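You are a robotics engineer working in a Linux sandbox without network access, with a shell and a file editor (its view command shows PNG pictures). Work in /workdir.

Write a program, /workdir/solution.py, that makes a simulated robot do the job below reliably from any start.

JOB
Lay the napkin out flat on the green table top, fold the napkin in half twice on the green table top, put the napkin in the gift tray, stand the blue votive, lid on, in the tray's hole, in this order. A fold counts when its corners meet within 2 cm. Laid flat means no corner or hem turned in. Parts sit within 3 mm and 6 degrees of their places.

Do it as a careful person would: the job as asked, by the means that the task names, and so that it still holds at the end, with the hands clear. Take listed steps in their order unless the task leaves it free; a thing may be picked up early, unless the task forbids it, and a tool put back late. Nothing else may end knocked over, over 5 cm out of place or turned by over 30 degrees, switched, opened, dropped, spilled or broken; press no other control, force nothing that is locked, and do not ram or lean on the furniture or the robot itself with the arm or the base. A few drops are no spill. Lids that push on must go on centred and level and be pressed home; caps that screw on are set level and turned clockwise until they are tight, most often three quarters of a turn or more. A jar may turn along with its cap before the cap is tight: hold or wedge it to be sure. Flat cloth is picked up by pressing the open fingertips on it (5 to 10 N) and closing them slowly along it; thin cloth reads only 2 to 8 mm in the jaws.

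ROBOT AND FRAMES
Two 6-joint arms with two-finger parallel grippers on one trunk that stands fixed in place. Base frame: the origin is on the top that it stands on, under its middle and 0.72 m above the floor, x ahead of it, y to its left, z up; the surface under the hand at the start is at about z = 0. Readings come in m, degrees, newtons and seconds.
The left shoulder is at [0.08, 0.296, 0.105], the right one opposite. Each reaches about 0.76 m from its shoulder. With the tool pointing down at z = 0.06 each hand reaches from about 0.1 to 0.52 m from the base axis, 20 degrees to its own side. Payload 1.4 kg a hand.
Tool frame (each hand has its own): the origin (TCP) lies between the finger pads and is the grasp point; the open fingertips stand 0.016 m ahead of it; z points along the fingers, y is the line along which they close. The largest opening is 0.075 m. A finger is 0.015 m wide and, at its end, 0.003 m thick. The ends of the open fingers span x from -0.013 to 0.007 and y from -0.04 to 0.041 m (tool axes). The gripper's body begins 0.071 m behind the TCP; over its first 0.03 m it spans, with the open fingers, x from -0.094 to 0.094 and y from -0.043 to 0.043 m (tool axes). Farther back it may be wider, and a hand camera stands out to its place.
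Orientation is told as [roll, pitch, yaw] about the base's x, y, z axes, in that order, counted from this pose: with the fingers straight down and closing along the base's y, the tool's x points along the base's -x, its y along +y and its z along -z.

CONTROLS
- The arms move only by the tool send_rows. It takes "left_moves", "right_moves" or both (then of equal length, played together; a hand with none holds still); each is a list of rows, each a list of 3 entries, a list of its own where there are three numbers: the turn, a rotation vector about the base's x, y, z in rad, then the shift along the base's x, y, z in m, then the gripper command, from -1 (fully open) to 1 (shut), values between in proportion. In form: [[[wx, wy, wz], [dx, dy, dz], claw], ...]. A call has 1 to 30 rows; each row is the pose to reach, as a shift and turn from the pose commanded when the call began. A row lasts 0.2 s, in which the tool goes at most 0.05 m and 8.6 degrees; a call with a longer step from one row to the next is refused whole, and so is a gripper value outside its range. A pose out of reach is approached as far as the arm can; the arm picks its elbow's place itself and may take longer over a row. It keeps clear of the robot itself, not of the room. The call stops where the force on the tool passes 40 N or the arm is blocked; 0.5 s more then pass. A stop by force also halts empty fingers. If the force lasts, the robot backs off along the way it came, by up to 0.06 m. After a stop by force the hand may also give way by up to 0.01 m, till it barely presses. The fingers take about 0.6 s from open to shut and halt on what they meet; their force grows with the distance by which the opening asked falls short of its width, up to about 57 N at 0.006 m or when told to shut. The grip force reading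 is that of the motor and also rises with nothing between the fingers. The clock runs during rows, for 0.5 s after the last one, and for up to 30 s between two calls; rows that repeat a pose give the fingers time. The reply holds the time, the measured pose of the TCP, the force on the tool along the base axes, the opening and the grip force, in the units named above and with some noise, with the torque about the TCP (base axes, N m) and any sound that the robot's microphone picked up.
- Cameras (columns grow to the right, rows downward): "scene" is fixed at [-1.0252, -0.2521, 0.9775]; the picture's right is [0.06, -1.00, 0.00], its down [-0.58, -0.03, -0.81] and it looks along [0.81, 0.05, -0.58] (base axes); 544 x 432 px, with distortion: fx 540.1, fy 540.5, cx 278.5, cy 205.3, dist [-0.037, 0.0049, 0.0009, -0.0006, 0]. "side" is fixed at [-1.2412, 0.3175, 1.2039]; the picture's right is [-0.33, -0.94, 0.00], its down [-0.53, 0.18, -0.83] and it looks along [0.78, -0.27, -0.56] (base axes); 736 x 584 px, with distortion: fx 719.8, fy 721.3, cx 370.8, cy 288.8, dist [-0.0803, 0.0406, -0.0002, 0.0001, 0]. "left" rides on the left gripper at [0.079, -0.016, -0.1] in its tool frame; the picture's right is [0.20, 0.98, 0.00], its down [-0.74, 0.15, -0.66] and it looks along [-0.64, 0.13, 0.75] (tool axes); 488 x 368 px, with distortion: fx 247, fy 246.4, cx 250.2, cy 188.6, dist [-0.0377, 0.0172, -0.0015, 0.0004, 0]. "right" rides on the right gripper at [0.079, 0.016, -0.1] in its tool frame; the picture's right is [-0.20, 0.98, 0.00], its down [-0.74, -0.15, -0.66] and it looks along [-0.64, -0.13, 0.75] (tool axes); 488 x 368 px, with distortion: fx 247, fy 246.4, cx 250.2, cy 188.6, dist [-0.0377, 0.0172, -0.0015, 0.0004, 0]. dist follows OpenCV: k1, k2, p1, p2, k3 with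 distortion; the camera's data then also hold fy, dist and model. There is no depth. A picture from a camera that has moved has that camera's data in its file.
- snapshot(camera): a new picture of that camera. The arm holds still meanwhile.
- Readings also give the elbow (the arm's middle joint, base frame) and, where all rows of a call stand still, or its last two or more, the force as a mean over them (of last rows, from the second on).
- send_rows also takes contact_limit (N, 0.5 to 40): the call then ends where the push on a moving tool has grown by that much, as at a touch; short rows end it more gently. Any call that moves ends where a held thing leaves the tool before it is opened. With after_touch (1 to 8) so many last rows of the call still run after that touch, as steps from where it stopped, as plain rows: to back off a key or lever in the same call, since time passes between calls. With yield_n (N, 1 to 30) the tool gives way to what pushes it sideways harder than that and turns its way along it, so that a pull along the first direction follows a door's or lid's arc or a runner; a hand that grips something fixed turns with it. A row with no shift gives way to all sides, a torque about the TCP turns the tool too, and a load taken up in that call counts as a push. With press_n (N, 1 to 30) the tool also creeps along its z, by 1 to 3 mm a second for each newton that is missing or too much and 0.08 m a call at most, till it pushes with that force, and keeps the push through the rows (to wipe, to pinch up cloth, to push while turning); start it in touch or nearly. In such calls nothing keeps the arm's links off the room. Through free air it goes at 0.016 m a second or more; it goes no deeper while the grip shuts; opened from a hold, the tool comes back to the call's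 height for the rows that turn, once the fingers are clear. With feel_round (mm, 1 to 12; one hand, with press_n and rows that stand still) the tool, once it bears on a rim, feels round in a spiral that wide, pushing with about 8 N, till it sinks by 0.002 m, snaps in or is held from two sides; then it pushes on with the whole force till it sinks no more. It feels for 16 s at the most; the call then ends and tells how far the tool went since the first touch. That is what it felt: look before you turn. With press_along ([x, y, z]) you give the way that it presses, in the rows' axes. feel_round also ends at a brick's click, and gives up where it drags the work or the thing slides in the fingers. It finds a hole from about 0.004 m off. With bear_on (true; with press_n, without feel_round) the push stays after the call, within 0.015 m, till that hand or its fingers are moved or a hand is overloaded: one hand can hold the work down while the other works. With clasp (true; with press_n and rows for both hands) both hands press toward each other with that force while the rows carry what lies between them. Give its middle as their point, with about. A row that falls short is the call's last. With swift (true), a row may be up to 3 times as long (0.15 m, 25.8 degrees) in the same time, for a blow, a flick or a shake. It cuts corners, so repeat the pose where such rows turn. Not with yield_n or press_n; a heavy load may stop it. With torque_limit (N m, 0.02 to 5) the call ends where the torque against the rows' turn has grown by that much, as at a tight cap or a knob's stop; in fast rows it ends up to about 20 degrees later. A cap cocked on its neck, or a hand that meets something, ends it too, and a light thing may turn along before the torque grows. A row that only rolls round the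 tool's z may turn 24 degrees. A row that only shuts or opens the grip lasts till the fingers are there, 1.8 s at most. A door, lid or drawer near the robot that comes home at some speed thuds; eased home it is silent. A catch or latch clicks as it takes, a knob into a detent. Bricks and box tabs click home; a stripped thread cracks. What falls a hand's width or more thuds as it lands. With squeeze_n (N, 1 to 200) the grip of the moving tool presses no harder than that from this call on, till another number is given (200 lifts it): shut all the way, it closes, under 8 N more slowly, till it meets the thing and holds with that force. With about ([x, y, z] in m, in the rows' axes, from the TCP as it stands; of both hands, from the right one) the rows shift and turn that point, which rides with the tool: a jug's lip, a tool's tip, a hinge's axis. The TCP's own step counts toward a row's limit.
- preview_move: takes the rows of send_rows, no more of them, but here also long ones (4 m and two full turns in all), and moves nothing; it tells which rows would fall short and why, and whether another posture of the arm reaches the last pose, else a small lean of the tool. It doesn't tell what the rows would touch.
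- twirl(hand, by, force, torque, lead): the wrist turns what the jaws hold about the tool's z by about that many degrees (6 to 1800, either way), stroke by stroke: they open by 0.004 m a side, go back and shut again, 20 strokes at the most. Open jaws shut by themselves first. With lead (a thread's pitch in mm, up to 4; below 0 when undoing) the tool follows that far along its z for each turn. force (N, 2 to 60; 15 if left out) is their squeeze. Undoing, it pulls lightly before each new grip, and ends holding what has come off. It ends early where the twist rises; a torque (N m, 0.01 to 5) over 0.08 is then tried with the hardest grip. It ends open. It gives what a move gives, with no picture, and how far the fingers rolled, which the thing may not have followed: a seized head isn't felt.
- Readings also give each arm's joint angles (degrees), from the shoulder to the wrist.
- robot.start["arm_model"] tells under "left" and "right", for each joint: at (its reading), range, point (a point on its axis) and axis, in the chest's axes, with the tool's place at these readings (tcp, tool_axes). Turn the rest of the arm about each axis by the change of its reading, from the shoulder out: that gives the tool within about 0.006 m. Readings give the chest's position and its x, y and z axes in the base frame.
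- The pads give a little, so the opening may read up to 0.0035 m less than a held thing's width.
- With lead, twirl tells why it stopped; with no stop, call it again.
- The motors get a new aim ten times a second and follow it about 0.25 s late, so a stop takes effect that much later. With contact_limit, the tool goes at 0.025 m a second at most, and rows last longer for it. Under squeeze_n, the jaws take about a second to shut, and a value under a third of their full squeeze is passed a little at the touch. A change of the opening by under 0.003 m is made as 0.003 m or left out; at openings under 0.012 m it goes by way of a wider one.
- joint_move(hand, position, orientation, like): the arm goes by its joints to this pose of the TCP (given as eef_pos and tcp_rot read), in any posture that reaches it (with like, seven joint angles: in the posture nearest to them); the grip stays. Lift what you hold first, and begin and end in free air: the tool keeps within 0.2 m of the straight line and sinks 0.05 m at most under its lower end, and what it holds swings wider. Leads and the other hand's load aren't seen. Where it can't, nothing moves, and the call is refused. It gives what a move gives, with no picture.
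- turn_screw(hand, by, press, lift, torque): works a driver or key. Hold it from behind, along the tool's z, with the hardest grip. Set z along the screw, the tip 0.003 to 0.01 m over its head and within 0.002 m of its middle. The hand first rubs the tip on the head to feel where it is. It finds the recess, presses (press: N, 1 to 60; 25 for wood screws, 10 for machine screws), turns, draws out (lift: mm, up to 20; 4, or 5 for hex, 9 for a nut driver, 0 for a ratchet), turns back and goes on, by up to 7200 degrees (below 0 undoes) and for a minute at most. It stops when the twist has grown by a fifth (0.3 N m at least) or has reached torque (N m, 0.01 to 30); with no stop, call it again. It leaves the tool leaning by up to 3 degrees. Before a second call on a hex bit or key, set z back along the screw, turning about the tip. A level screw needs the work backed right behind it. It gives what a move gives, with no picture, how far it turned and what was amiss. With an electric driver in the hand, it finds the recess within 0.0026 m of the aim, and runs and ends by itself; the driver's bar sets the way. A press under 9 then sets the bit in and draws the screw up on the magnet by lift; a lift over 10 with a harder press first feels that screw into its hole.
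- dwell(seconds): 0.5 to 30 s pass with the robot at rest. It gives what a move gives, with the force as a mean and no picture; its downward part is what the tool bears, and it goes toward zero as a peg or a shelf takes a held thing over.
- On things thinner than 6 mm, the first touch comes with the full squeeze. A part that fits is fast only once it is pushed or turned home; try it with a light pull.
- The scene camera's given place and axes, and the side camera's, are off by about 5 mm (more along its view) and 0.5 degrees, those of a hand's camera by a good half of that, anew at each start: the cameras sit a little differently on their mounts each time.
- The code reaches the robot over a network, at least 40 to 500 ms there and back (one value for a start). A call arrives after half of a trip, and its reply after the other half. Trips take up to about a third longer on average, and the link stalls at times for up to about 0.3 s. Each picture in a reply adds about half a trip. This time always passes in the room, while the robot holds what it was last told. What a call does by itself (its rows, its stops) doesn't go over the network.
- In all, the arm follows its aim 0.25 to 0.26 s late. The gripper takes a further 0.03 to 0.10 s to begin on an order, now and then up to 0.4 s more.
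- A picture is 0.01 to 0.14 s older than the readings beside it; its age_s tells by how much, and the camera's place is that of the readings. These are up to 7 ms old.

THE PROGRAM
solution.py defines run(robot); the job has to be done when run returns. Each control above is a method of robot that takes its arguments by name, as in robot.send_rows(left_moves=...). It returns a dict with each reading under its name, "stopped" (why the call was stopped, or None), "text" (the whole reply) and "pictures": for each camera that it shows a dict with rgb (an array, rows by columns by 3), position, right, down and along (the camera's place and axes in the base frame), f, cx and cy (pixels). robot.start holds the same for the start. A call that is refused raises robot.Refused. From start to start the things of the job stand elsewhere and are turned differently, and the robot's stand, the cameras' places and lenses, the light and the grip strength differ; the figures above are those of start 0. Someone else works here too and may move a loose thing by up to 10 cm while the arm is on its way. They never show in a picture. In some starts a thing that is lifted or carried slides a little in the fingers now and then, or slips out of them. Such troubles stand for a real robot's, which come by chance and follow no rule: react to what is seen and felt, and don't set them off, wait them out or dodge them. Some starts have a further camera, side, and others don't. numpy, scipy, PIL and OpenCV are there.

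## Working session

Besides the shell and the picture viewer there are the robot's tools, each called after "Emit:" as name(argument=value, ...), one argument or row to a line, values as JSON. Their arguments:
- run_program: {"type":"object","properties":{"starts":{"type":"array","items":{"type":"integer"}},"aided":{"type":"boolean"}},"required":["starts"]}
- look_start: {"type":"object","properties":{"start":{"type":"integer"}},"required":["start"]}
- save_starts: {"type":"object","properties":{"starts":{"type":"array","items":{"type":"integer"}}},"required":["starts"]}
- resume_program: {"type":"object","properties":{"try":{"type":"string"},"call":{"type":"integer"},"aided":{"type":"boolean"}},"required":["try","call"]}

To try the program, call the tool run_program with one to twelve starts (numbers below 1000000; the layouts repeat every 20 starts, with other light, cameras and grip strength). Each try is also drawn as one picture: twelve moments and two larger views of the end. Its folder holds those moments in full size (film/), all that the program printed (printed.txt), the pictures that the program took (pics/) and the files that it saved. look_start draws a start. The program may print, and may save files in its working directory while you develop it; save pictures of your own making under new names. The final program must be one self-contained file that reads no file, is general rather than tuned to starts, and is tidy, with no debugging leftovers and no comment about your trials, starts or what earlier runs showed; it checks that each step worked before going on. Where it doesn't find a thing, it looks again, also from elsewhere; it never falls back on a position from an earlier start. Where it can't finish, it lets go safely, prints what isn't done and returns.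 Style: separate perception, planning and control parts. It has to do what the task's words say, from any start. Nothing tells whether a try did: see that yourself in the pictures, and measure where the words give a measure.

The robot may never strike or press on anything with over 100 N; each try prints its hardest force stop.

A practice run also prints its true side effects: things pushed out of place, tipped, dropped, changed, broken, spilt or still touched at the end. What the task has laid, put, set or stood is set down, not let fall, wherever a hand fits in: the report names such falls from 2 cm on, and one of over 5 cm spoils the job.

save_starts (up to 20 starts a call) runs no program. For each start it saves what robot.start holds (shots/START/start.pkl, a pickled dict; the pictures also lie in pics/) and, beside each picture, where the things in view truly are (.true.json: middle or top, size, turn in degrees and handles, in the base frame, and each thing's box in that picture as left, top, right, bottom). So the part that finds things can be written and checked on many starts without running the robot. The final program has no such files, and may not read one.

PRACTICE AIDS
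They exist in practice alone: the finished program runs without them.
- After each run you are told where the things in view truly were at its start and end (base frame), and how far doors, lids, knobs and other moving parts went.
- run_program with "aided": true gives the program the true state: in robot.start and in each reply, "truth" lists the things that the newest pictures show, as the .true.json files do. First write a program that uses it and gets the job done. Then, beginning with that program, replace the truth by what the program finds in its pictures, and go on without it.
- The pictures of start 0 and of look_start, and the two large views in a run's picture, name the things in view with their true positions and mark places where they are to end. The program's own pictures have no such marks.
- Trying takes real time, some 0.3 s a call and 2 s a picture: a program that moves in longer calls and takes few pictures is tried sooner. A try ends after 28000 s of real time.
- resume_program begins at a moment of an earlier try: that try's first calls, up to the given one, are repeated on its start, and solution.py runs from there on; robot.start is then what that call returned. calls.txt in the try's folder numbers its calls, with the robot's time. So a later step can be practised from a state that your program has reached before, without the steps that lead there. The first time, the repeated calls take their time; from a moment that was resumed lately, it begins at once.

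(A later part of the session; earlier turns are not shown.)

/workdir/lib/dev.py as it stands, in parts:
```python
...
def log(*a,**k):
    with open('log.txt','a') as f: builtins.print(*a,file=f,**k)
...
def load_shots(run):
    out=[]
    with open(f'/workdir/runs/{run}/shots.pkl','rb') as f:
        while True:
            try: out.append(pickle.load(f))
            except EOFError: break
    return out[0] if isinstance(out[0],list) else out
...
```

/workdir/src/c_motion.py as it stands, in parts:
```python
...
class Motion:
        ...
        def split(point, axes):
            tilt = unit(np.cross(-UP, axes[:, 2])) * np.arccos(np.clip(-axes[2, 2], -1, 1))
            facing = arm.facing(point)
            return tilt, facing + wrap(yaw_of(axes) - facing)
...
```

View /workdir/view/b.png

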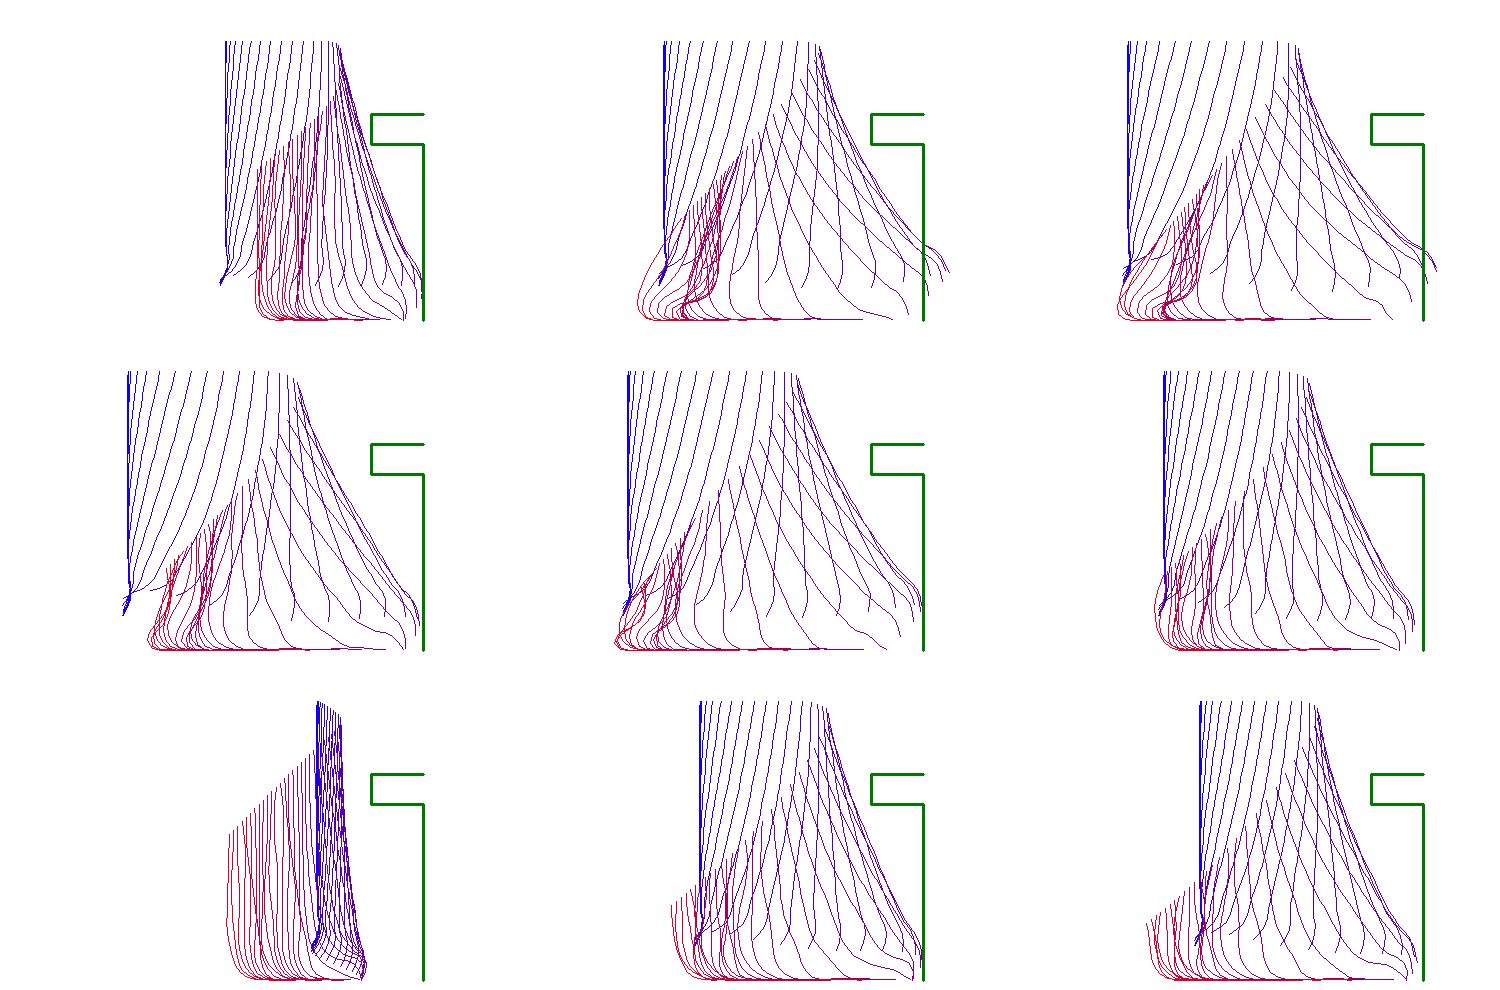

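```bash
cd /workdir; cat runs/058_start*/log.txt | grep -E "^   !|go:|travel:|through failed|no hover|moved" | cut -c1-330 | head -30; cat runs/058_start118/log.txt | cut -c1-200 | head -50
```

```text
   moved left
   ! send_rows 28.0  ['left hand out of reach, approached as far as the arm can: row 10 (row 10: the arm would meet the other arm; short by 0.004 m and 6.0 degrees)']
   go: fell short {'l': [192, 0, 120], 'r': [223, -112, 131]}
   through failed 0.0027 0.0019 [192, 0, 120] [223, -112, 131]
   travel: ['left', 'right'] fell short
   travel: ['left'] fell short
   travel: ['left', 'right'] fell short
   no hover
   travel: ['left', 'right'] fell short
   travel: ['left'] fell short
   travel: ['left', 'right'] fell short
   no hover
   travel: ['left', 'right'] fell short
   ! send_rows 112.8  ['left hand out of reach, approached as far as the arm can: row 8 (row 8: joint 4 at its end (1 is at the shoulder); short by 0.007 m and 3.0 degrees)']
   go: fell short {'l': [130, 136, 304], 'r': [129, -122, 309]}
   through failed 0.0017 0.0017 [130, 136, 304] [129, -122, 309]
   go: fell short {'l': [140, 136, 12], 'r': [140, -122, 12]}
   travel: ['left', 'right'] fell short
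   travel: ['right'] fell short
   travel: ['left', 'right'] fell short
   no hover
   travel: ['left', 'right'] fell short
   travel: ['left', 'right'] fell short
   no hover
   travel: ['left', 'right'] fell short
   travel: ['right'] fell short
   travel: ['left', 'right'] fell short
   no hover
   travel: ['left', 'right'] fell short
   ! send_rows 245.6  ["right hand out of reach, approached as far as the arm can: row 1 (row 1: the arm would meet the robot's body; short by 0.013 m and 0.0 degrees)"]
SURVEY s0 t5 #4 views 2 area 0.22 [108, 206, 85, 241] 0.21 0.46O1:- 0.23W0:- 0.22O1:1
    true [[184, 88, 1], [266, 24, 11], [190, -61, 37], [212, 29, 38]] [104, 117, 93, 75] 149
SPREAD pp promise 0.52 whole 0 trail -1 cost 2.05 [[174, -134], [234, 100]] askew [0, -15]
   pinch l t18 #9 [206, 75] lean -8 yaw -55 tip [200, 65, 4] 0.003 OK
   pinch r t18 #9 [193, -102] lean 16 yaw -40 tip [187, -86, 3] 0.0016 OK
   stretch True [-24, 224, -1] [0.0, -2.2, -2.0] [0.2, 1.4, -1.7]
   hang [[7, 108, 307], [87, 97, 180], [77, -155, 235], [90, 3, 210]] gap 224 0.003 0.0016
SURVEY s1 t50 #20 views 3 area 0.41 [89, 314, 163, 336] 0.4 0.98O1:2 0.79O0:1
    true [[269, 154, 1], [194, 128, 1], [247, -172, 1], [224, 5, 2]] [79, 305, 178, 156] 327
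SPREAD CC promise 1.39 whole 1 trail 1 cost 0.28 [[194, 130], [245, -167]] askew [0, 0]
   EMPTY left [205, 95, 3] 0.0 [-0.5, 2.6, 8.9]
   EMPTY right [243, -131, 3] 0.0 [-0.2, -2.9, 8.7]
   pinch l t69 #30 [208, 103] lean 0 yaw 4 tip [212, 83, 3] 0.0016 OK
   pinch r t69 #30 [246, -139] lean -8 yaw 18 tip [244, -116, 4] 0.0019 OK
   stretch False [15, 221, -3] [0.4, -4.5, 0.3] [-1.1, 3.0, -3.0]
   hang [[243, 157, 40], [224, 88, 282], [203, -100, 293], [212, -120, 34]] gap 204 0.0016 0.0019
SURVEY s2 t90 #39 views 2 area 0.98 [311, 305, 311, 307] 0.96 0.99O1:2 0.61W1:0 0.56W0:3 0.21O0:-
    true [[378, 135, 1], [82, 125, 1], [47, -158, 3], [354, -170, 1]] [296, 285, 307, 306] 442
SPREAD CC promise 1.35 whole 1 trail 1 cost 3.33 [[43, -153], [348, -166]] askew [0, 30]
   EMPTY left [83, -156, 11] 0.0 [-1.1, 0.9, 7.0]
   pinch l t111 #48 [71, -148] lean -31 yaw -97 tip [93, -153, 10] 0.0019 OK
   pinch r t111 #48 [332, -145] lean 16 yaw 115 tip [331, -155, 2] 0.0019 OK
   stretch False [-17, 256, 1] [0.0, -1.0, 1.8] [0.9, 0.7, 3.2]
   hang [[252, -105, 12], [211, 172, 83], [193, 115, 279], [230, -117, 293]] gap 248 0.0019 0.0019
   travel: ['left'] fell short
   travel: ['left'] fell short
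SURVEY s3 t144 #63 views 4 area 0.99 [314, 306, 314, 306] 0.97 0.70W1:0 0.70O1:2 0.60W0:3
    true [[399, -112, 1], [317, 176, 1], [34, 129, 4], [92, -174, 2]] [299, 287, 309, 313] 437
SPREAD CC promise 1.23 whole 1 trail 1 cost 1.23 [[23, 127], [90, -178]] askew [0, 15]
   pinch l t158 #68 [43, 99] lean 8 yaw 5 tip [37, 98, 6] 0.0022 OK
   pinch r t158 #68 [95, -140] lean 16 yaw 21 tip [79, -138, 5] 0.0016 OK
   stretch False [-9, 239, 4] [0.0, -1.0, 1.8] [0.2, 0.3, 0.1]
   hang [[237, -156, 34], [236, 134, 57], [223, 119, 302], [242, -110, 292]] gap 230 0.0022 0.0016
SURVEY s4 t182 #79 views 3 area 0.98 [317, 307, 314, 303] 0.96 0.81W1:0 0.39W0:3 0.29O0:2
    true [[399, -145, 1], [358, 148, 1], [70, 130, 2], [98, -166, 1]] [296, 289, 297, 302] 429
SPREAD CC promise 0.77 whole 1 trail 1 cost 4.32 [[367, 158], [68, 125]] askew [-30, 0]
   EMPTY left [328, 153, 2] 0.0 [0.4, 0.6, 6.8]
   EMPTY left [318, 138, 2] 0.0 [2.1, 0.7, 6.7]
   pinch l t211 #92 [336, 143] lean 31 yaw -115 tip [315, 133, 2] 0.0016 OK
   pinch r t211 #92 [95, 118] lean -38 yaw 95 tip [110, 134, 9] 0.0016 OK
   stretch True [15, 203, 4] [-0.8, 0.1, -1.8] [0.2, 0.7, -3.2]
   hang [[273, 132, 34], [227, 84, 289], [215, -102, 276], [217, -150, 59]] gap 206 0.0016 0.0016
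SURVEY s5 t238 #103 views 3 area 0.96 [306, 315, 314, 298] 0.93 0.71W0:3 0.54W1:0 0.45O1:1 0.24O0:2
    true [[376, 153, 1], [86, 151, 1], [76, -116, 1], [343, -152, 8]] [290, 267, 270, 307] 403
SPREAD CC promise 0.90 whole 1 trail 1 cost 2.24 [[55, -109], [346, -153]] askew [0, 30]
   pinch l t258 #109 [83, -101] lean -24 yaw -97 tip [94, -113, 8] 0.0016 OK
   pinch r t258 #109 [319, -135] lean 16 yaw 119 tip [315, -148, 2] 0.0016 OK
   stretch False [-3, 247, 4] [2.3, -1.7, 2.2] [-0.7, 2.5, 0.7]
   hang [[258, -119, 27], [226, 169, 63], [208, 119, 271], [228, -126, 289]] gap 242 0.0016 0.0016
SURVEY s6 t284 #120 views 3 area 0.98 [316, 308, 317, 301] 0.95 0.83W0:3 0.74W1:0 0.63O0:1 0.17O0:2
```

```bash
cd /workdir; cat src/n_parts.py src/k_partplan.py; sed -n 1,171p src/i_things.py | grep -nE "^class |^def |    def |^[A-Z_]+.* = " 
```

```text
class Parts:
    """What the hands do with the lid and the votive."""

    SQUEEZE, TOUCH, GUARD = 30, 5, 12
    MOVED = 0.024        # a thing that is farther than this from where it was seen has been moved

    def __init__(self, motion, eyes):
        self.motion, self.eyes = motion, eyes

    def see(self, camera):
        return PartView(self.eyes.picture(camera), self.eyes.open_table)

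    def nearest_hand(self, point):
        return min(HANDS, key=lambda h: np.linalg.norm(point[:2] - self.motion.arms[h].chain.foot))

    def search(self, name, find, radius, last=None):
        """Looks for a thing with a hand: where it was last, where the scene camera sees it, then all over the table.
        Returns its pose and the view."""
        def places():
            if last is not None:
                yield last.place, radius + 0.06
            seen = find(self.see("scene"))
            if seen:
                yield seen.place, radius + 0.03
            x0, x1, y0, y1 = self.eyes.calibration.extent
            for hand, y in itertools.product(HANDS[::-1], (0.3, 0.45, -0.15)):
                foot = self.motion.arms[hand].chain.foot
                if y0 + 0.05 < foot[1] + SIGN[hand] * y < y1:
                    yield np.array([0.7 * x0 + 0.3 * x1, foot[1] + SIGN[hand] * y]), 0.24

        for place, reach in places():
            hand = self.nearest_hand(place)
            view = PartView(self.eyes.look({hand: disc_points(place, reach)}, lowest=0.12)[0], self.eyes.open_table)
            pose = find(view)
            if pose:
                return pose, view
        raise Unfinished(f"the {name} was not found")

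    def shift(self, hand, by, **options):
        return self.motion.go({hand: Move(self.motion.aim(hand)[0] + by)}, **options)

    def holds(self, hand, shape):
        width = FIN_THICKNESS if shape is LID else 2 * VOTIVE_RADIUS
        return self.motion.opening[hand] == 0 and -0.004 < self.motion.reading(hand, "opening") - width < 0.003

    def height(self, hand, held):
        return held.carried_by(Pose(*self.motion.tip(hand))).place[2]

    def let_go(self, hand, shape):
        self.motion.go({hand: Move(opening=FULL_OPENING)}, least_rows=3, rest=1)
        self.shift(hand, UP * (0.045 if shape is LID else 0.07), speed=0.12, rest=1)

    def take(self, hand, shape, pose, q):
        """Grips the lid or the votive in posture q, looking on the way down.
        Returns its pose in the tool's frame, or None if it has not been taken."""
        motion, arm = self.motion, self.motion.arms[hand]
        tip, axes = arm.tip(q)
        opening, rise = (0.04, 0.03) if shape is LID else (FULL_OPENING, 0.052)
        above = arm.follow(tip + UP * max(rise, 0.075), axes, q, motion.balls(OTHER[hand]))[0]
        if motion.travel({hand: above}, FULL_OPENING, floor=0.088) or motion.go({hand: Move(tip + UP * rise, axes)}, rest=1):
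            return None
        touched = False
        for _ in range(5):
            view = self.see(hand)
            pose = view.round_thing_near(shape, pose)
            miss = None if pose is None else grip_tips(shape, pose, axes) - view.view.tool.place
            if miss is None or np.linalg.norm(miss[:2]) > (0.007 if touched else self.MOVED):
                break
            if np.linalg.norm(miss) < 0.0035:
                motion.go({hand: Move(opening=0.0)}, least_rows=3, rest=1, squeeze_n=self.SQUEEZE)
                if not self.holds(hand, shape):
                    break
                held = pose.within(view.view.tool)
                return Pose(held.place * [1, 0, 1], held.axes)
            aim = motion.aim(hand)[0]
            touched = motion.go({hand: [Move(aim + miss * [1, 1, 0], opening=opening), Move(aim + miss)]},
                                speed=0.05, least_rows=2, rest=1, contact_limit=self.GUARD)
        self.let_go(hand, shape)
        return None

    def carry(self, hand, shape, held, place, clear):
        """Brings the held thing above `place`, its underside at the height `clear`. Returns whether it got there."""
        motion, arm = self.motion, self.motion.arms[hand]
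        tip, axes = motion.aim(hand)
        cost, q = part_placing(arm, held, place, wrap(yaw_of(axes) - arm.facing(tip)))
        if not np.isfinite(cost):
            return False
        end, end_axes = arm.tip(q)
        lift = Move(tip + UP * max(clear - (tip + axes @ held.place)[2], 0.0))
        over = Move(end + UP * (clear - place[2]), end_axes)
        if motion.plan({hand: [lift, over]})[1] < 0.004:
            stopped = motion.go({hand: [lift, over]}, speed=0.14, rest=1)
        else:
            above = arm.follow(over.point, end_axes, q, motion.balls(OTHER[hand]))[0]
            stopped = motion.travel({hand: above}, floor=over.point[2] - 0.005)
        return not stopped and self.holds(hand, shape)

    def lower(self, hand, shape, held, target, heights):
        """Lowers the held thing through these heights over its place, which `target` finds in each new picture.
        Returns its pose in the tool's frame and the place, once it is upright and centred at the last height."""
        motion, place = self.motion, None
        for height in heights + heights[-1:] * 3:
            view = self.see(hand)
            tool = view.view.tool
            thing = view.held(shape, held.carried_by(tool), tool.axes[:, 1])
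            if thing is None or not self.holds(hand, shape):
                return held, None
            held = thing.within(tool)
            view.hide(shape, thing)
            place = target(view)
            if place is None:
                return held, None
            miss, level = place + UP * height - thing.place, thing.tilt < np.radians(4)
            if height == heights[-1] and np.linalg.norm(miss * [1, 1, 0.3]) < 0.0018 and level:
                break
            aim, axes = motion.aim(hand)
            axes = axes if level else upright_axes(held, yaw_of(axes))
            by = miss if level else place + UP * height - axes @ held.place - tool.place
            paths, short = motion.plan({hand: [Move(aim + by * [1, 1, 0], axes), Move(aim + by)]}, 0.08)
            askew = turn_vector(motion.arms[hand].tip(paths[hand][-1][0])[1] @ axes.T)
            if np.linalg.norm(miss[:2]) > self.MOVED or short > 0.003 or np.linalg.norm(askew) > 0.04 or motion.play(paths, rest=1):
                return held, None
        return held, place

    def seat(self, hand, held, place, force, home):
        """Sets the held thing down on the place right under it and presses it home, feeling for the way in
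        unless it is clearly there. Returns whether it got there."""
        motion = self.motion
        self.shift(hand, -UP * (self.height(hand, held) - place[2] + 0.006), speed=0.025, contact_limit=self.TOUCH)
        for feel, allowance in (({}, 0.0), ({"feel_round": 4}, 0.005)):
            motion.play({hand: [(motion.aimed_joints(hand), 0.0)] * 8}, press_n=force, press_along=[0, 0, -1], **feel)
            if self.height(hand, held) - place[2] < home + allowance:
                return True
        return False

    def set_back(self, hand, shape, held, place):
        """Stands the held thing on the table at the place where it was taken, and lets go."""
        if self.holds(hand, shape):
            self.carry(hand, shape, held, place, 0.07)
            for _ in range(3):
                height = self.height(hand, held)
                if height > 0.004:
                    self.shift(hand, -UP * (height + 0.003), contact_limit=self.GUARD)
        self.let_go(hand, shape)
def cheapest_posture(arm, tips, axes, costs, rise, neighbour=None):
    """Of these fingertip places and tool axes, the cheapest that the arm reaches with room to spare, also `rise`
    higher: its cost and joint angles. The cost is infinite if there is none."""
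    outward = at_height(heading(arm.facing(tips.mean(0))), 0.0)
    (q, reached), (above, reached_above) = arm.reach(tips, axes), arm.reach(tips + UP * rise + 0.006 * outward, axes)
    room = np.minimum(arm.clearance(q, neighbour), arm.clearance(above, neighbour))
    costs = costs + 0.3 * (q[:, 5] / np.radians(100)) ** 4 + 20 * np.maximum(0.02 - room, 0)
    costs = np.where(reached & reached_above & (room > 0), costs, np.inf)
    return float(costs.min()), q[np.argmin(costs)]


def grip_tips(shape, pose, axes):
    """Where the fingertips go to hold the lid by its fin, or the votive by its sides."""
    height, depth = (FIN_MIDDLE, 0.003) if shape is LID else (0.04, 0.007)
    return pose.place + UP * height + axes[..., 2] * (depth - 0.6 * FINGER_WIDTH * np.abs(axes[..., 2, :1]))


def part_grip(arm, shape, pose, fin_yaw=None):
    """The cost and the joint angles of the best grip on the lid or the votive."""
    yaws = YAWS if fin_yaw is None else YAWS + fin_yaw
    yaw, lean = (x.ravel() for x in np.meshgrid(yaws, np.radians([0, 10, -10, 20, -20, 30, -30, 40, -40])))
    axes = turn(yaw[:, None] * UP) @ TOOL_DOWN @ turn(lean[:, None] * [0.0, 1.0, 0.0])
    askew = 0.0 if fin_yaw is None else np.abs(wrap(yaw - fin_yaw, np.pi))
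    costs = (lean / np.radians(25)) ** 2 + np.where(askew < np.radians(50), (askew / np.radians(20)) ** 2, np.inf)
    return cheapest_posture(arm, grip_tips(shape, pose, axes), axes, costs, 0.035)


def upright_axes(held, yaw):
    """Tool axes of about that yaw with which a thing stands upright that is `held` in the tool's frame."""
    axes = turn(np.asarray(yaw)[..., None] * UP) @ TOOL_DOWN
    own_up = axes @ held.axes[:, 2]
    return turn(np.cross(own_up, UP) * np.arccos(np.clip(own_up[..., 2:], -1, 1))
                / (np.linalg.norm(own_up[..., :2], axis=-1, keepdims=True) + 1e-9)) @ axes


def part_placing(arm, held, place, roll):
    """The cost and the joint angles with which a held thing stands upright at `place`, the wrist's roll near `roll`."""
    axes = upright_axes(held, YAWS)
    costs = 0.1 * np.abs(wrap(YAWS - arm.facing(place) - roll))
    return cheapest_posture(arm, place - axes @ held.place, axes, costs, 0.04)
1:def rings(profile):
6:VOTIVE_RADIUS, VOTIVE_HEIGHT, LID_SEAT = 0.027, 0.054, 0.048      # the lid's underside stands at LID_SEAT
7:FIN_RADIUS, FIN_THICKNESS, FIN_MIDDLE = 0.012, 0.0076, 0.018
8:TRAY_SIZE, TRAY_FLOOR = np.array([0.29, 0.21, 0.028]), 0.005      # the tray's x points to the end with the hole
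9:HOLE_RADIUS, HOLE_MIDDLE = 0.028, np.array([0.1025, 0.0, 0.024])
10:BED_MIDDLE, BED_SIZE = np.array([-0.037, 0.0, TRAY_FLOOR]), np.array([0.202, 0.196])
12:VOTIVE = rings([(0.017, 0.0), (0.0225, 0.005), (VOTIVE_RADIUS, 0.019), (VOTIVE_RADIUS, VOTIVE_HEIGHT)])
13:LID = rings([(VOTIVE_RADIUS, 0.007), (VOTIVE_RADIUS, 0.011)])
14:SHUT_VOTIVE = np.vstack([VOTIVE, LID + UP * (LID_SEAT - 0.001)])
15:HOLE = rings([(HOLE_RADIUS, 0.0)])
16:TRAY = np.array(list(itertools.product((-0.5, 0.5), (-0.5, 0.5), (0.0, 1.0)))) * TRAY_SIZE
19:def outline_samples(pixels, step=3.0):
29:def fit_outline(view, layer, contrast, shape, guess, freedom, reaches=(14, 7, 4, 4)):
32:    def posed(x):
54:        def misses(x):
67:def silhouette(view, points, margin=0):
73:class PartView:
79:    def __init__(self, view, open_table):
87:    def _on_table(self, mask, z):
94:    def hide(self, shape, pose):
97:    def round_thing(self, shape, z=0.0):
112:    def round_thing_near(self, shape, guess, freedom=SLIDING):
121:    def held(self, shape, guess, closing):
129:    def fin_yaw(self, lid):
142:    def tray(self, guess=None):
151:    def _rough_tray(self):
163:    def _hole_contrast(self, tray):
168:    def hole(self, tray):
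```

```bash
cd /workdir; for f in runs/058_start*/log.txt; do n=$(grep -c "fell short" $f); [ $n -gt 2 ] && { echo $f; grep -n "" $f | cut -c1-170 | grep -B8 -A6 -m1 "travel:"; }; done; python - <<'E'
import sys;sys.path.insert(0,'/workdir/lib')
from dev import *
import glob
for f in sorted(glob.glob('/workdir/runs/058_start*/log.txt')):
    if open(f).read().count('no hover')<2:continue
    print(f)
    for s in load_shots(f.split('/')[-2]):
        st=s['state'];print(s['tag'],s['cam'],st['clock'],*[f"{np.round(st[h+'_eef_pos'],3)} {np.round(np.array(st[h+'_joint angles'])[JOINTS])}" for h in HANDS]) if s['cam']!='left' else 0
E
```

```text
runs/058_start111/log.txt
39:   hang [[94, 147, 289], [51, -2, 142], [63, -153, 310], [-3, 8, 176]] gap 276 0.0016 0.0024
40:SURVEY s5 t153 #78 views 3 area 0.40 [179, 411, 290, 88] 0.4 0.74W1:- 0.69O1:2 0.57W0:0 0.50W0:0 0.50W0:3 0.39O1:- 0.35W1:-
41:    true [[287, 199, 8], [166, 4, 4], [321, -192, 7], [129, 11, 18]] [230, 250, 280, 246] 392
42:SPREAD CC promise 0.90 whole 1 trail 1 cost 1.00 [[288, 217], [113, -10]] askew [0, 15]
43:   pinch l t165 #83 [278, 190] lean -16 yaw -48 tip [265, 182, 3] 0.0016 OK
44:   pinch r t165 #83 [142, 10] lean 0 yaw -31 tip [146, 11, 4] 0.0022 OK
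45:   stretch False [-9, 233, 3] [-0.6, -2.4, 0.0] [0.1, 1.9, 0.4]
46:   hang [[228, 114, 313], [231, 83, 39], [314, -123, 67], [211, -122, 307]] gap 220 0.0016 0.0019
47:   travel: ['left', 'right'] fell short
48:   travel: ['left'] fell short
49:SURVEY s6 t191 #96 views 3 area 0.80 [285, 235, 312, 287] 0.78 0.60W0:0 0.56W1:- 0.27O1:- 0.19O0:1 0.19O1:2
50:    true [[75, 120, 9], [372, 105, 1], [366, -112, 29], [73, -143, 10]] [297, 219, 295, 263] 388
51:SPREAD CC promise 0.86 whole 1 trail 1 cost 4.97 [[372, 100], [72, 121]] askew [-15, 0]
52:   travel: ['left', 'right'] fell short
53:   no hover
runs/058_start112/log.txt
20:   pinch r t104 #47 [73, -61] lean -38 yaw 68 tip [91, -46, 10] 0.0019 OK
21:   stretch False [-12, 258, -3] [0.7, -6.9, 1.8] [-1.5, 7.0, -0.2]
22:   ! send_rows 112.8  ['left hand out of reach, approached as far as the arm can: row 8 (row 8: joint 4 at its end (1 is at the shoulder); short by 0.007 m and 3.0 deg
23:   go: fell short {'l': [130, 136, 304], 'r': [129, -122, 309]}
24:   hang [[101, -156, 21], [144, -135, 300], [132, 122, 294], [61, 147, 30]] gap 258 0.0017 0.0017
25:   through failed 0.0017 0.0017 [130, 136, 304] [129, -122, 309]
26:   go: fell short {'l': [140, 136, 12], 'r': [140, -122, 12]}
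27: spread FAILED t118 #53
28:   travel: ['left', 'right'] fell short
29:   travel: ['right'] fell short
30:SURVEY s3 t130 #63 views 4 area 0.39 [129, 312, 144, 287] 0.37 0.32O1:- 0.27O0:- 0.24O1:- 0.23O1:-
31:    true [[141, -147, 5], [158, -135, 24], [138, 109, 4], [109, 150, 3]] [28, 246, 50, 299] 299
32:SPREAD CC promise 0.71 whole 1 trail -1 cost 2.52 [[190, -147], [165, 167]] askew [0, 0]
33:   travel: ['left', 'right'] fell short
34:   no hover
runs/058_start116/log.txt
7:   hang [[23, 90, 262], [99, 129, 199], [101, -89, 230], [106, 4, 218]] gap 195 0.0022 0.0078
8:SURVEY s1 t43 #22 views 3 area 0.32 [95, 278, 122, 294] 0.3 0.50O1:- 0.46O0:- 0.38W0:- 0.02W1:2
9:    true [[254, 139, 1], [287, 162, 1], [244, -118, 1], [300, 25, 1]] [40, 283, 154, 123] 283
10:SPREAD Cp promise 0.47 whole 0 trail 1 cost 2.69 [[255, 159], [271, -129]] askew [0, 45]
11:   pinch l t54 #27 [269, 134] lean -16 yaw -2 tip [273, 133, 3] 0.0018 OK
12:   pinch r t54 #27 [277, -92] lean -16 yaw 48 tip [278, -84, 5] 0.0018 OK
13:   stretch False [15, 234, -1] [-0.3, 0.1, -1.4] [-0.9, 0.5, 0.8]
14:   hang [[220, 49, 307], [198, -27, 93], [186, -161, 310], [243, -7, 125]] gap 216 0.0018 0.0018
15:   travel: ['left', 'right'] fell short
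16:SURVEY s2 t80 #39 views 3 area 0.24 [143, 167, 147, 163] 0.23 0.82O1:1 0.75W0:- 0.28W0:- 0.27O0:-
17:    true [[101, -2, 1], [283, -64, 4], [272, 11, 6], [214, -24, 16]] [192, 76, 68, 116] 192
18:SPREAD pp promise 0.51 whole 0 trail -1 cost 3.13 [[284, -68], [125, 74]] askew [15, 15]
19:   travel: ['left', 'right'] fell short
20:   no hover
21:   pinch l t89 #41 [146, 43] lean 0 yaw -145 tip [142, 64, 66] 0.0731 FAIL
runs/058_start117/log.txt
53:SURVEY s7 t267 #121 views 3 area 0.91 [324, 300, 303, 279] 0.86 0.64O1:1 0.64W0:0 0.57O0:2
54:    true [[334, 208, 1], [365, -90, 1], [63, -120, 1], [86, 95, 1]] [300, 303, 216, 273] 425
55:SPREAD CC promise 1.17 whole 1 trail 1 cost 4.23 [[61, -123], [365, -96]] askew [-15, 30]
56:   ! send_rows 277.0  ['right hand out of reach, approached as far as the arm can: row 3 (row 3: the arm would meet the other arm; short by 0.01 m and 8.0 degrees)']
57:   pinch l t286 #128 [83, -103] lean -38 yaw -101 tip [92, -111, 9] 0.0015 OK
58:   pinch r t286 #128 [338, -75] lean 24 yaw 117 tip [325, -85, 2] 0.0017 OK
59:   stretch False [12, 238, -6] [-0.9, -5.5, 1.4] [1.4, 3.3, 0.4]
60:   hang [[256, -117, 33], [221, -94, 276], [220, 127, 274], [222, 169, 53]] gap 232 0.0015 0.0018
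61:   travel: ['left', 'right'] fell short
62:   travel: ['left'] fell short
63:   travel: ['left'] fell short
64:SURVEY s8 t316 #144 views 4 area 0.89 [307, 296, 273, 303] 0.86 0.95O1:1 0.80W0:0 0.56O1:- 0.29O1:- 0.01O0:2
65:    true [[388, -146, 4], [87, -159, 1], [89, 110, 1], [326, 129, 1]] [301, 269, 238, 282] 394
66:FLAT False 0.86 t316 #144
67:FOLD t316 #144
/workdir/runs/058_start111/log.txt
start scene 0.0 [0.3   0.242 0.128] [ 11.   4. 100.  76.  90.  11.] [ 0.238 -0.463  0.13 ] [-36.   0. 103.  76.  90. -36.]
start right 0.0 [0.3   0.242 0.128] [ 11.   4. 100.  76.  90.  11.] [ 0.238 -0.463  0.13 ] [-36.   0. 103.  76.  90. -36.]
start scene 0.0 [0.3   0.242 0.128] [ 11.   4. 100.  76.  90.  11.] [ 0.238 -0.463  0.13 ] [-36.   0. 103.  76.  90. -36.]
s0 right 4.4 [0.241 0.046 0.224] [ 39.  -7.  95.  78.  74. 114.] [ 0.239 -0.158  0.174] [ 19. -22. 115.  76.  78.  92.]
close scene 9.7 [0.173 0.014 0.086] [ 69.   4. 109.  56. 102.  54.] [ 0.23  -0.15   0.089] [ 36.  -7. 118.  63.  92.  36.]
s1 right 13.8 [0.258 0.052 0.209] [ 34.  -9. 103.  70.  70. 114.] [ 0.245 -0.195  0.169] [  4. -25. 119.  76.  72.  82.]
close right 20.3 [ 0.177 -0.014  0.09 ] [ 58.   8. 107.  62.  82. 105.] [ 0.242 -0.138  0.094] [ 40. -22. 130.  46.  79. -33.]
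close scene 30.8 [ 0.123 -0.003  0.031] [ 62.   5. 126.  43.  76.  96.] [ 0.143 -0.096  0.034] [ 70. -18. 140.  37.  97.  13.]
s2 right 36.7 [0.184 0.081 0.172] [ 34. -22. 122.  70.  63. 112.] [ 0.178 -0.144  0.169] [ 27. -30. 121.  81.  75. 103.]
close right 41.8 [0.149 0.044 0.087] [ 67.  -0. 113.  60.  95.  48.] [ 0.15  -0.14   0.083] [ 38. -14. 129.  68.  78.  58.]
hang2 scene 56.3 [0.063 0.113 0.347] [ 68. -36.  87.  84.  81.  73.] [ 0.057 -0.101  0.356] [ 75. -33.  83.  84.  86.  78.]
s3 right 68.8 [0.203 0.112 0.214] [ 21. -26. 117.  72.  58.  84.] [ 0.126 -0.086  0.123] [ 82.   4. 103.  80.  96. -22.]
close right 76.2 [0.266 0.099 0.084] [ 44.   2. 111.  61. 104.  69.] [ 0.292 -0.155  0.091] [ 34. -16. 128.  39.  91.  -7.]
empty right 81.3 [0.275 0.095 0.02 ] [ 44.   9. 118.  48. 105.  69.] [ 0.292 -0.134  0.029] [ 38. -10. 139.  21.  94.  -3.]
hang3 scene 95.3 [0.067 0.13  0.342] [ 62. -41.  90.  81.  77.  55.] [ 0.056 -0.124  0.352] [ 73. -41.  90.  81.  86.  76.]
s4 right 108.1 [0.141 0.112 0.127] [ 84.  -1. 110.  79. 106. -22.] [ 0.189 -0.134  0.218] [ 25. -40. 120.  73.  71. 102.]
s4 right 110.2 [0.141 0.112 0.127] [ 84.  -1. 110.  79. 106. -22.] [ 0.279 -0.071  0.156] [ 31. -19. 124.  46.  76. 110.]
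close right 115.2 [0.342 0.119 0.082] [ 38. -18. 143.   4. 101.   4.] [ 0.294 -0.132  0.088] [ 42.  -4. 117.  55. 115.  71.]
empty right 120.1 [0.351 0.097 0.02 ] [ 39.  -4. 150. -19. 101.   6.] [ 0.308 -0.126  0.025] [ 42.   4. 123.  41. 116.  69.]
hang4 scene 136.3 [0.093 0.15  0.33 ] [ 47. -46.  94.  83.  76.  65.] [ 0.056 -0.132  0.352] [ 74. -38.  85.  82.  84.  48.]
s5 right 148.9 [0.178 0.123 0.23 ] [ 33. -35. 113.  79.  74. 108.] [ 0.146 -0.096  0.115] [ 75.   4. 105.  79.  93. -32.]
s5 right 152.7 [0.178 0.123 0.23 ] [ 33. -35. 113.  79.  74. 108.] [ 0.202 -0.026  0.148] [ 86.  -4. 115.  62. 122. -99.]
close right 160.3 [0.263 0.197 0.081] [ 28. -14. 126.  53.  86. -19.] [0.127 0.015 0.086] [ 71.   5. 109.  62.  91. 101.]
hang5 scene 173.2 [0.216 0.116 0.325] [ 39. -20.  79.  81.  84.  41.] [ 0.219 -0.11   0.332] [ 44. -18.  76.  80.  88.  30.]
s6 right 186.4 [0.207 0.12  0.118] [ 64.   1. 107.  75.  99. -37.] [ 0.196 -0.154  0.278] [ 28. -39. 104.  82.  82. 110.]
close scene 199.6 [0.336 0.103 0.081] [ 54.  29.  89.  75. 119. -52.] [0.09  0.111 0.097] [ 84.  -0. 124.   7.  82. -12.]
s7 right 209.3 [0.228 0.065 0.206] [ 34.  -5.  97.  84.  69. 108.] [ 0.228 -0.147  0.159] [ 22. -19. 116.  77.  77.  96.]
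s7 right 215.0 [0.269 0.147 0.195] [ 13. -14. 108.  80.  67. 106.] [ 0.104 -0.07   0.151] [ 52. -16. 120.  72.  66.  80.]
close scene 221.4 [0.076 0.108 0.085] [ 67.  -9. 124.  71.  83.  66.] [ 0.061 -0.118  0.086] [ 86. -23. 130.  65. 100.  67.]
s8 right 226.3 [0.196 0.13  0.178] [ 27. -23. 116.  82.  73. 105.] [ 0.193 -0.1    0.197] [ 36. -26. 115.  75.  74. 111.]
s8 right 228.4 [0.196 0.13  0.178] [ 27. -23. 116.  82.  73. 105.] [ 0.241 -0.179  0.131] [ 16. -33. 132.  64.  81. 107.]
/workdir/runs/058_start112/log.txt
start scene 0.0 [0.299 0.243 0.143] [11.  4. 96. 80. 90. 11.] [ 0.238 -0.462  0.13 ] [-36.   1. 103.  77.  90. -36.]
start right 0.0 [0.299 0.243 0.143] [11.  4. 96. 80. 90. 11.] [ 0.238 -0.462  0.13 ] [-36.   1. 103.  77.  90. -36.]
start scene 0.0 [0.299 0.243 0.143] [11.  4. 96. 80. 90. 11.] [ 0.238 -0.462  0.13 ] [-36.   1. 103.  77.  90. -36.]
s0 right 4.4 [0.208 0.036 0.19 ] [ 42.  -8. 104.  74.  68. 115.] [ 0.208 -0.176  0.167] [ 15. -26. 119.  82.  76.  94.]
close right 9.6 [0.202 0.049 0.088] [52. 19. 93. 76. 84. 34.] [ 0.116 -0.142  0.086] [ 56. -20. 130.  69.  89.  62.]
hang0 scene 24.8 [0.084 0.138 0.331] [ 64. -43.  94.  80.  85.  60.] [ 0.065 -0.134  0.341] [ 67. -42.  91.  80.  82.  58.]
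s1 right 38.7 [0.152 0.112 0.122] [ 78.   4. 106.  82. 102. -26.] [ 0.226 -0.145  0.237] [ 15. -21. 104.  84.  67.  80.]
close right 49.5 [0.328 0.176 0.079] [ 47.  23. 100.  75. 119. -54.] [0.149 0.036 0.084] [ 82.  17.  94.  66.  90. -72.]
empty right 54.9 [0.317 0.182 0.017] [ 48.  30. 108.  65. 120. -51.] [0.173 0.031 0.019] [ 78.  21. 104.  53.  90. -76.]
hang1 scene 70.4 [0.202 0.137 0.319] [ 47. -28.  86.  76.  88.   2.] [ 0.238 -0.088  0.34 ] [ 63. -18.  80.  82.  96. -98.]
s2 right 83.1 [0.222 0.153 0.127] [ 65.  -0. 111.  79. 109. -45.] [ 0.189 -0.108  0.175] [ 90. -22. 123.  75. 124. -98.]
close right 98.6 [ 0.326 -0.082  0.071] [56. 22. 94. 30. 89. -9.] [ 0.064 -0.088  0.075] [ 98. -41. 148.  36. 107.  24.]
hang2 scene 112.8 [0.124 0.148 0.311] [ 24. -42.  99.  86.  61.  59.] [ 0.128 -0.135  0.318] [ 96. -44. 100.  79. 106. -76.]
close scene 117.5 [0.137 0.146 0.021] [ 49. -12. 140.  56.  90.  75.] [ 0.149 -0.139  0.02 ] [ 77. -13. 141.  55.  92. -89.]
s3 right 124.5 [0.127 0.117 0.18 ] [ 47. -37. 123.  78.  77. 113.] [ 0.092 -0.056  0.176] [ 51.  -4. 111.  76.  49.  40.]
s3 right 128.0 [0.127 0.117 0.18 ] [ 47. -37. 123.  78.  77. 113.] [ 0.175 -0.087  0.13 ] [ 34.   3. 112.  74.  56.  33.]
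s3 right 130.5 [0.127 0.117 0.18 ] [ 47. -37. 123.  78.  77. 113.] [ 0.25  -0.153  0.158] [ 15. -15. 115.  67.  67.  46.]
close scene 136.5 [0.148 0.15  0.078] [ 47. -13. 127.  70.  91.  62.] [ 0.186 -0.136  0.078] [ 39.  -9. 124.  64.  84.  49.]
s4 right 141.0 [0.172 0.108 0.134] [ 33. -15. 122.  78.  69. 110.] [ 0.155 -0.126  0.151] [ 26. -39. 134.  70.  63. 102.]
close scene 151.2 [0.052 0.142 0.076] [ 77. -20. 133.  72.  90.  82.] [ 0.13  -0.137  0.078] [ 56. -10. 125.  66.  84.  23.]
s5 right 156.0 [0.158 0.102 0.171] [ 35. -21. 118.  82.  66. 109.] [ 0.094 -0.106  0.162] [ 44.  -9. 116.  82.  55.  34.]
s5 right 159.7 [0.158 0.102 0.171] [ 35. -21. 118.  82.  66. 109.] [ 0.213 -0.138  0.14 ] [ 21.  -9. 116.  71.  64.  35.]
close scene 165.4 [0.059 0.145 0.078] [ 74. -21. 133.  73.  90.  81.] [ 0.175 -0.132  0.079] [ 46.  -5. 121.  65.  84.  26.]
s6 right 170.8 [0.161 0.087 0.178] [ 39. -18. 114.  82.  68. 112.] [ 0.176 -0.136  0.145] [ 28. -29. 127.  76.  72. 107.]
close right 178.6 [0.144 0.136 0.078] [ 55.  -8. 123.  68.  91.  37.] [ 0.147 -0.124  0.079] [ 47. -16. 130.  64.  84.  68.]
hang6 scene 193.0 [0.068 0.142 0.332] [ 63. -42.  91.  84.  81.  61.] [ 0.072 -0.13   0.341] [ 63. -40.  90.  83.  82.  69.]
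s7 right 205.8 [0.142 0.132 0.133] [ 77.  -6. 110.  81.  98. -27.] [ 0.191 -0.14   0.213] [ 13. -38. 124.  72.  57.  84.]
close right 214.4 [0.284 0.142 0.079] [ 34.  -8. 123.  45.  86.  -7.] [ 0.086 -0.008  0.086] [ 64.  12. 109.  67.  66.  73.]
hang7 scene 235.5 [0.223 0.107 0.333] [ 32. -18.  80.  83.  77.  68.] [ 0.213 -0.15   0.33 ] [ 42. -28.  84.  76.  86.  -2.]
s8 right 246.9 [0.072 0.122 0.078] [ 53. -22. 139.  67.  70.  85.] [ 0.073 -0.168  0.037] [ 66.   0. 133.  66.  81.  20.]
s8 right 249.7 [0.072 0.122 0.078] [ 53. -22. 138.  67.  70.  85.] [ 0.073 -0.168  0.037] [ 66.   0. 133.  66.  81.  20.]
s8 right 252.0 [0.072 0.122 0.078] [ 53. -22. 138.  67.  70.  85.] [ 0.073 -0.168  0.037] [ 66.   0. 133.  66.  81.  20.]
s8 right 254.3 [0.072 0.122 0.078] [ 53. -22. 138.  67.  70.  85.] [ 0.073 -0.168  0.037] [ 66.   0. 133.  66.  81.  20.]
/workdir/runs/058_start116/log.txt
start scene 0.0 [0.3   0.242 0.132] [12.  4. 99. 77. 90. 11.] [ 0.238 -0.462  0.13 ] [-36.   1. 103.  77.  90. -36.]
start right 0.0 [0.3   0.242 0.132] [12.  4. 99. 77. 90. 11.] [ 0.238 -0.462  0.13 ] [-36.   1. 103.  77.  90. -36.]
start scene 0.0 [0.3   0.242 0.132] [12.  4. 99. 77. 90. 11.] [ 0.238 -0.462  0.13 ] [-36.   1. 103.  77.  90. -36.]
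s0 right 4.5 [0.236 0.074 0.153] [ 35.  -7. 110.  73.  74. 114.] [ 0.205 -0.132  0.174] [ 31. -30. 121.  73.  80. 109.]
close right 12.2 [0.155 0.081 0.086] [ 63.  -6. 118.  62.  96.  46.] [ 0.181 -0.114  0.085] [ 42.  -2. 118.  69.  83.  58.]
hang0 scene 27.2 [0.067 0.106 0.34 ] [ 67. -34.  87.  84.  80.  74.] [ 0.073 -0.108  0.333] [ 66. -33.  87.  84.  80.  66.]
s1 right 40.0 [0.204 0.129 0.206] [ 17. -29. 119.  74.  60.  86.] [ 0.133 -0.116  0.134] [ 85.  -4. 110.  80. 104. -22.]
close right 48.1 [0.257 0.14  0.082] [ 40.  -6. 119.  56. 101.  40.] [ 0.276 -0.107  0.082] [ 44.   1. 113.  52.  92. -10.]
hang1 scene 61.5 [0.229 0.086 0.34 ] [ 41. -14.  72.  80.  84.  47.] [ 0.218 -0.146  0.332] [ 45. -22.  78.  81.  90.  -5.]
s2 right 76.6 [0.209 0.157 0.266] [ 15. -34. 105.  84.  70. 100.] [ 0.221 -0.135  0.118] [ 68.   6. 108.  80. 111. -46.]
s2 right 79.9 [0.209 0.156 0.266] [ 15. -34. 105.  84.  70. 100.] [ 0.18  -0.05   0.117] [ 83.  10. 102.  80. 107. -77.]
close scene 89.3 [0.144 0.068 0.082] [ 82.  -4. 119.  62.  94. -63.] [ 0.264 -0.041  0.081] [51. 23. 87. 70. 92. 11.]
s3 right 95.5 [0.178 0.098 0.146] [ 85.  -7. 113.  76. 113. -61.] [ 0.229 -0.119  0.134] [ 20. -12. 121.  69.  64.  88.]
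close scene 103.3 [0.121 0.037 0.082] [ 83.   0. 113.  58.  90. -37.] [ 0.259 -0.039  0.082] [53. 22. 88. 70. 91.  3.]
s4 right 111.6 [0.18  0.153 0.221] [ 19. -36. 115.  84.  69.  99.] [ 0.226 -0.129  0.17 ] [ 25. -16. 112.  79.  74.  98.]
s4 right 114.9 [0.18  0.153 0.221] [ 19. -36. 115.  84.  69.  99.] [ 0.148 -0.037  0.143] [ 50.  -5. 112.  68.  68.  80.]
close right 126.7 [0.152 0.047 0.087] [ 79.   4. 110.  67.  91. -63.] [ 0.258 -0.04   0.087] [51. 23. 86. 72. 90. 12.]
empty right 132.6 [0.16  0.042 0.023] [ 78.  11. 117.  55.  91. -64.] [ 0.249 -0.028  0.019] [53. 27. 96. 59. 90. 14.]
hang4 scene 150.1 [0.098 0.116 0.34 ] [101. -34.  86.  85. 102. -66.] [ 0.072 -0.115  0.334] [ 67. -32.  85.  85.  80.  50.]
s5 right 163.4 [0.158 0.118 0.124] [ 74.   0. 107.  81.  97. -32.] [ 0.215 -0.117  0.213] [ 21. -25. 114.  73.  63.  86.]
close right 175.2 [0.215 0.069 0.081] [ 44.   5. 111.  65.  84.  71.] [ 0.317 -0.087  0.076] [ 44.  -5. 124.  28.  98.  -3.]
hang5 scene 190.8 [0.068 0.121 0.34 ] [ 67. -36.  87.  84.  82.  61.] [ 0.071 -0.12   0.331] [ 63. -36.  89.  84.  79.  64.]
s6 right 203.9 [0.149 0.114 0.133] [ 79.  -1. 107.  80. 102. -23.] [ 0.207 -0.11   0.212] [ 23. -23. 113.  74.  61.  82.]
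s6 right 211.8 [0.149 0.114 0.133] [ 79.  -1. 107.  80. 102. -23.] [ 0.279 -0.102  0.155] [ 55.   1.  99.  78.  98. -94.]
close right 217.8 [0.108 0.083 0.083] [ 61.  -6. 122.  68.  83.  77.] [ 0.182 -0.178  0.084] [ 40. -10. 124.  69.  91.  23.]
empty right 223.6 [0.107 0.066 0.02 ] [ 62.   3. 129.  53.  82.  78.] [ 0.187 -0.165  0.018] [ 42.  -2. 132.  52.  91.  25.]
hang6 scene 237.3 [0.226 0.122 0.316] [ 37. -20.  81.  80.  86.  42.] [ 0.223 -0.12   0.316] [ 39. -18.  80.  81.  85.  36.]
s7 right 250.5 [0.201 0.17  0.265] [ 21. -38. 106.  85.  80. 107.] [ 0.21  -0.125  0.153] [ 67.  -5. 105.  79. 103. -44.]
s7 right 255.3 [0.201 0.17  0.265] [ 21. -38. 106.  85.  80. 107.] [ 0.176 -0.052  0.141] [48. 12. 93. 83. 70. 33.]
s7 right 257.6 [0.201 0.17  0.265] [ 21. -38. 106.  85.  80. 107.] [ 0.077 -0.04   0.143] [63. 11. 99. 84. 63. 46.]
close right 264.3 [0.354 0.123 0.077] [ 40. -12. 139.   6. 114.  18.] [0.099 0.121 0.079] [ 87.  16. 100.  34.  96.   0.]
empty right 270.1 [0.368 0.1   0.015] [ 41.   2. 143. -13. 113.  19.] [0.114 0.14  0.021] [ 85.  21. 108.  16.  95.  -2.]
hang7 scene 287.5 [0.22  0.136 0.31 ] [ 24. -32.  97.  79.  74.  95.] [ 0.215 -0.125  0.316] [  66.  -31.   95.   79.  100. -101.]
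s8 right 300.5 [0.219 0.163 0.264] [ 18. -34. 105.  82.  76. 104.] [ 0.219 -0.1    0.135] [ 69.   8.  99.  82. 106. -45.]
s8 right 303.2 [0.219 0.163 0.264] [ 18. -34. 105.  82.  76. 104.] [ 0.192 -0.026  0.145] [ 82.  16.  89.  79. 117. -28.]
close right 310.0 [0.185 0.148 0.084] [ 51. -19. 129.  59.  84. -29.] [ 0.222 -0.122  0.085] [ 49.  -8. 120.  59.  80. -50.]
s9 right 331.4 [0.206 0.13  0.134] [  83.  -15.  126.   78.  123. -115.] [ 0.231 -0.134  0.175] [ 21. -27. 122.  68.  71.  99.]
close right 341.6 [0.233 0.273 0.166] [ 25. -26. 116.  82.  92. -72.] [ 0.26  -0.004  0.084] [52. 24. 84. 70. 93. 49.]
s10 right 384.8 [ 0.181 -0.009  0.126] [ 84.  22.  84.  81. 109. -58.] [ 0.275 -0.122  0.185] [ 48.  -2.  93.  77.  92. -49.]
s10 right 389.6 [ 0.181 -0.009  0.126] [ 84.  22.  84.  81. 109. -58.] [ 0.207 -0.15   0.137] [ 19. -14. 120.  68.  60.  17.]
findt scene 389.6 [ 0.181 -0.009  0.126] [ 84.  22.  84.  81. 109. -58.] [ 0.207 -0.15   0.137] [ 19. -14. 120.  68.  60.  17.]
findt right 396.6 [ 0.181 -0.009  0.126] [ 84.  22.  84.  81. 109. -58.] [ 0.188 -0.676  0.29 ] [-85.   4.  76.  70.  72. 102.]
findt right 412.2 [0.206 0.418 0.162] [-39. -11. 106.  82.  91.   3.] [ 0.198 -0.12   0.082] [ 60.  -2. 116.  66.  90. -42.]
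s11 right 425.1 [ 0.239 -0.101  0.133] [ 54.   9. 106.  36.  71. 115.] [ 0.254 -0.284  0.131] [-18. -15. 119.  75.  75.  51.]
s11 right 428.0 [ 0.239 -0.101  0.133] [ 54.   9. 106.  36.  71. 115.] [ 0.314 -0.218  0.131] [  4. -21. 125.  58.  83. 100.]
close right 434.2 [0.206 0.419 0.163] [-40. -12. 106.  82.  90.   2.] [ 0.23  -0.276  0.084] [ -7. -20. 130.  70.  90.  75.]
close right 441.9 [0.206 0.419 0.163] [-40. -12. 106.  82.  90.   2.] [ 0.247 -0.412  0.064] [-40.  -5. 124.  60.  90.  46.]
tray right 453.7 [0.206 0.419 0.163] [-40. -12. 106.  82.  90.   2.] [ 0.155 -0.671  0.263] [-95.  14.  70.  81.  57.  79.]
```

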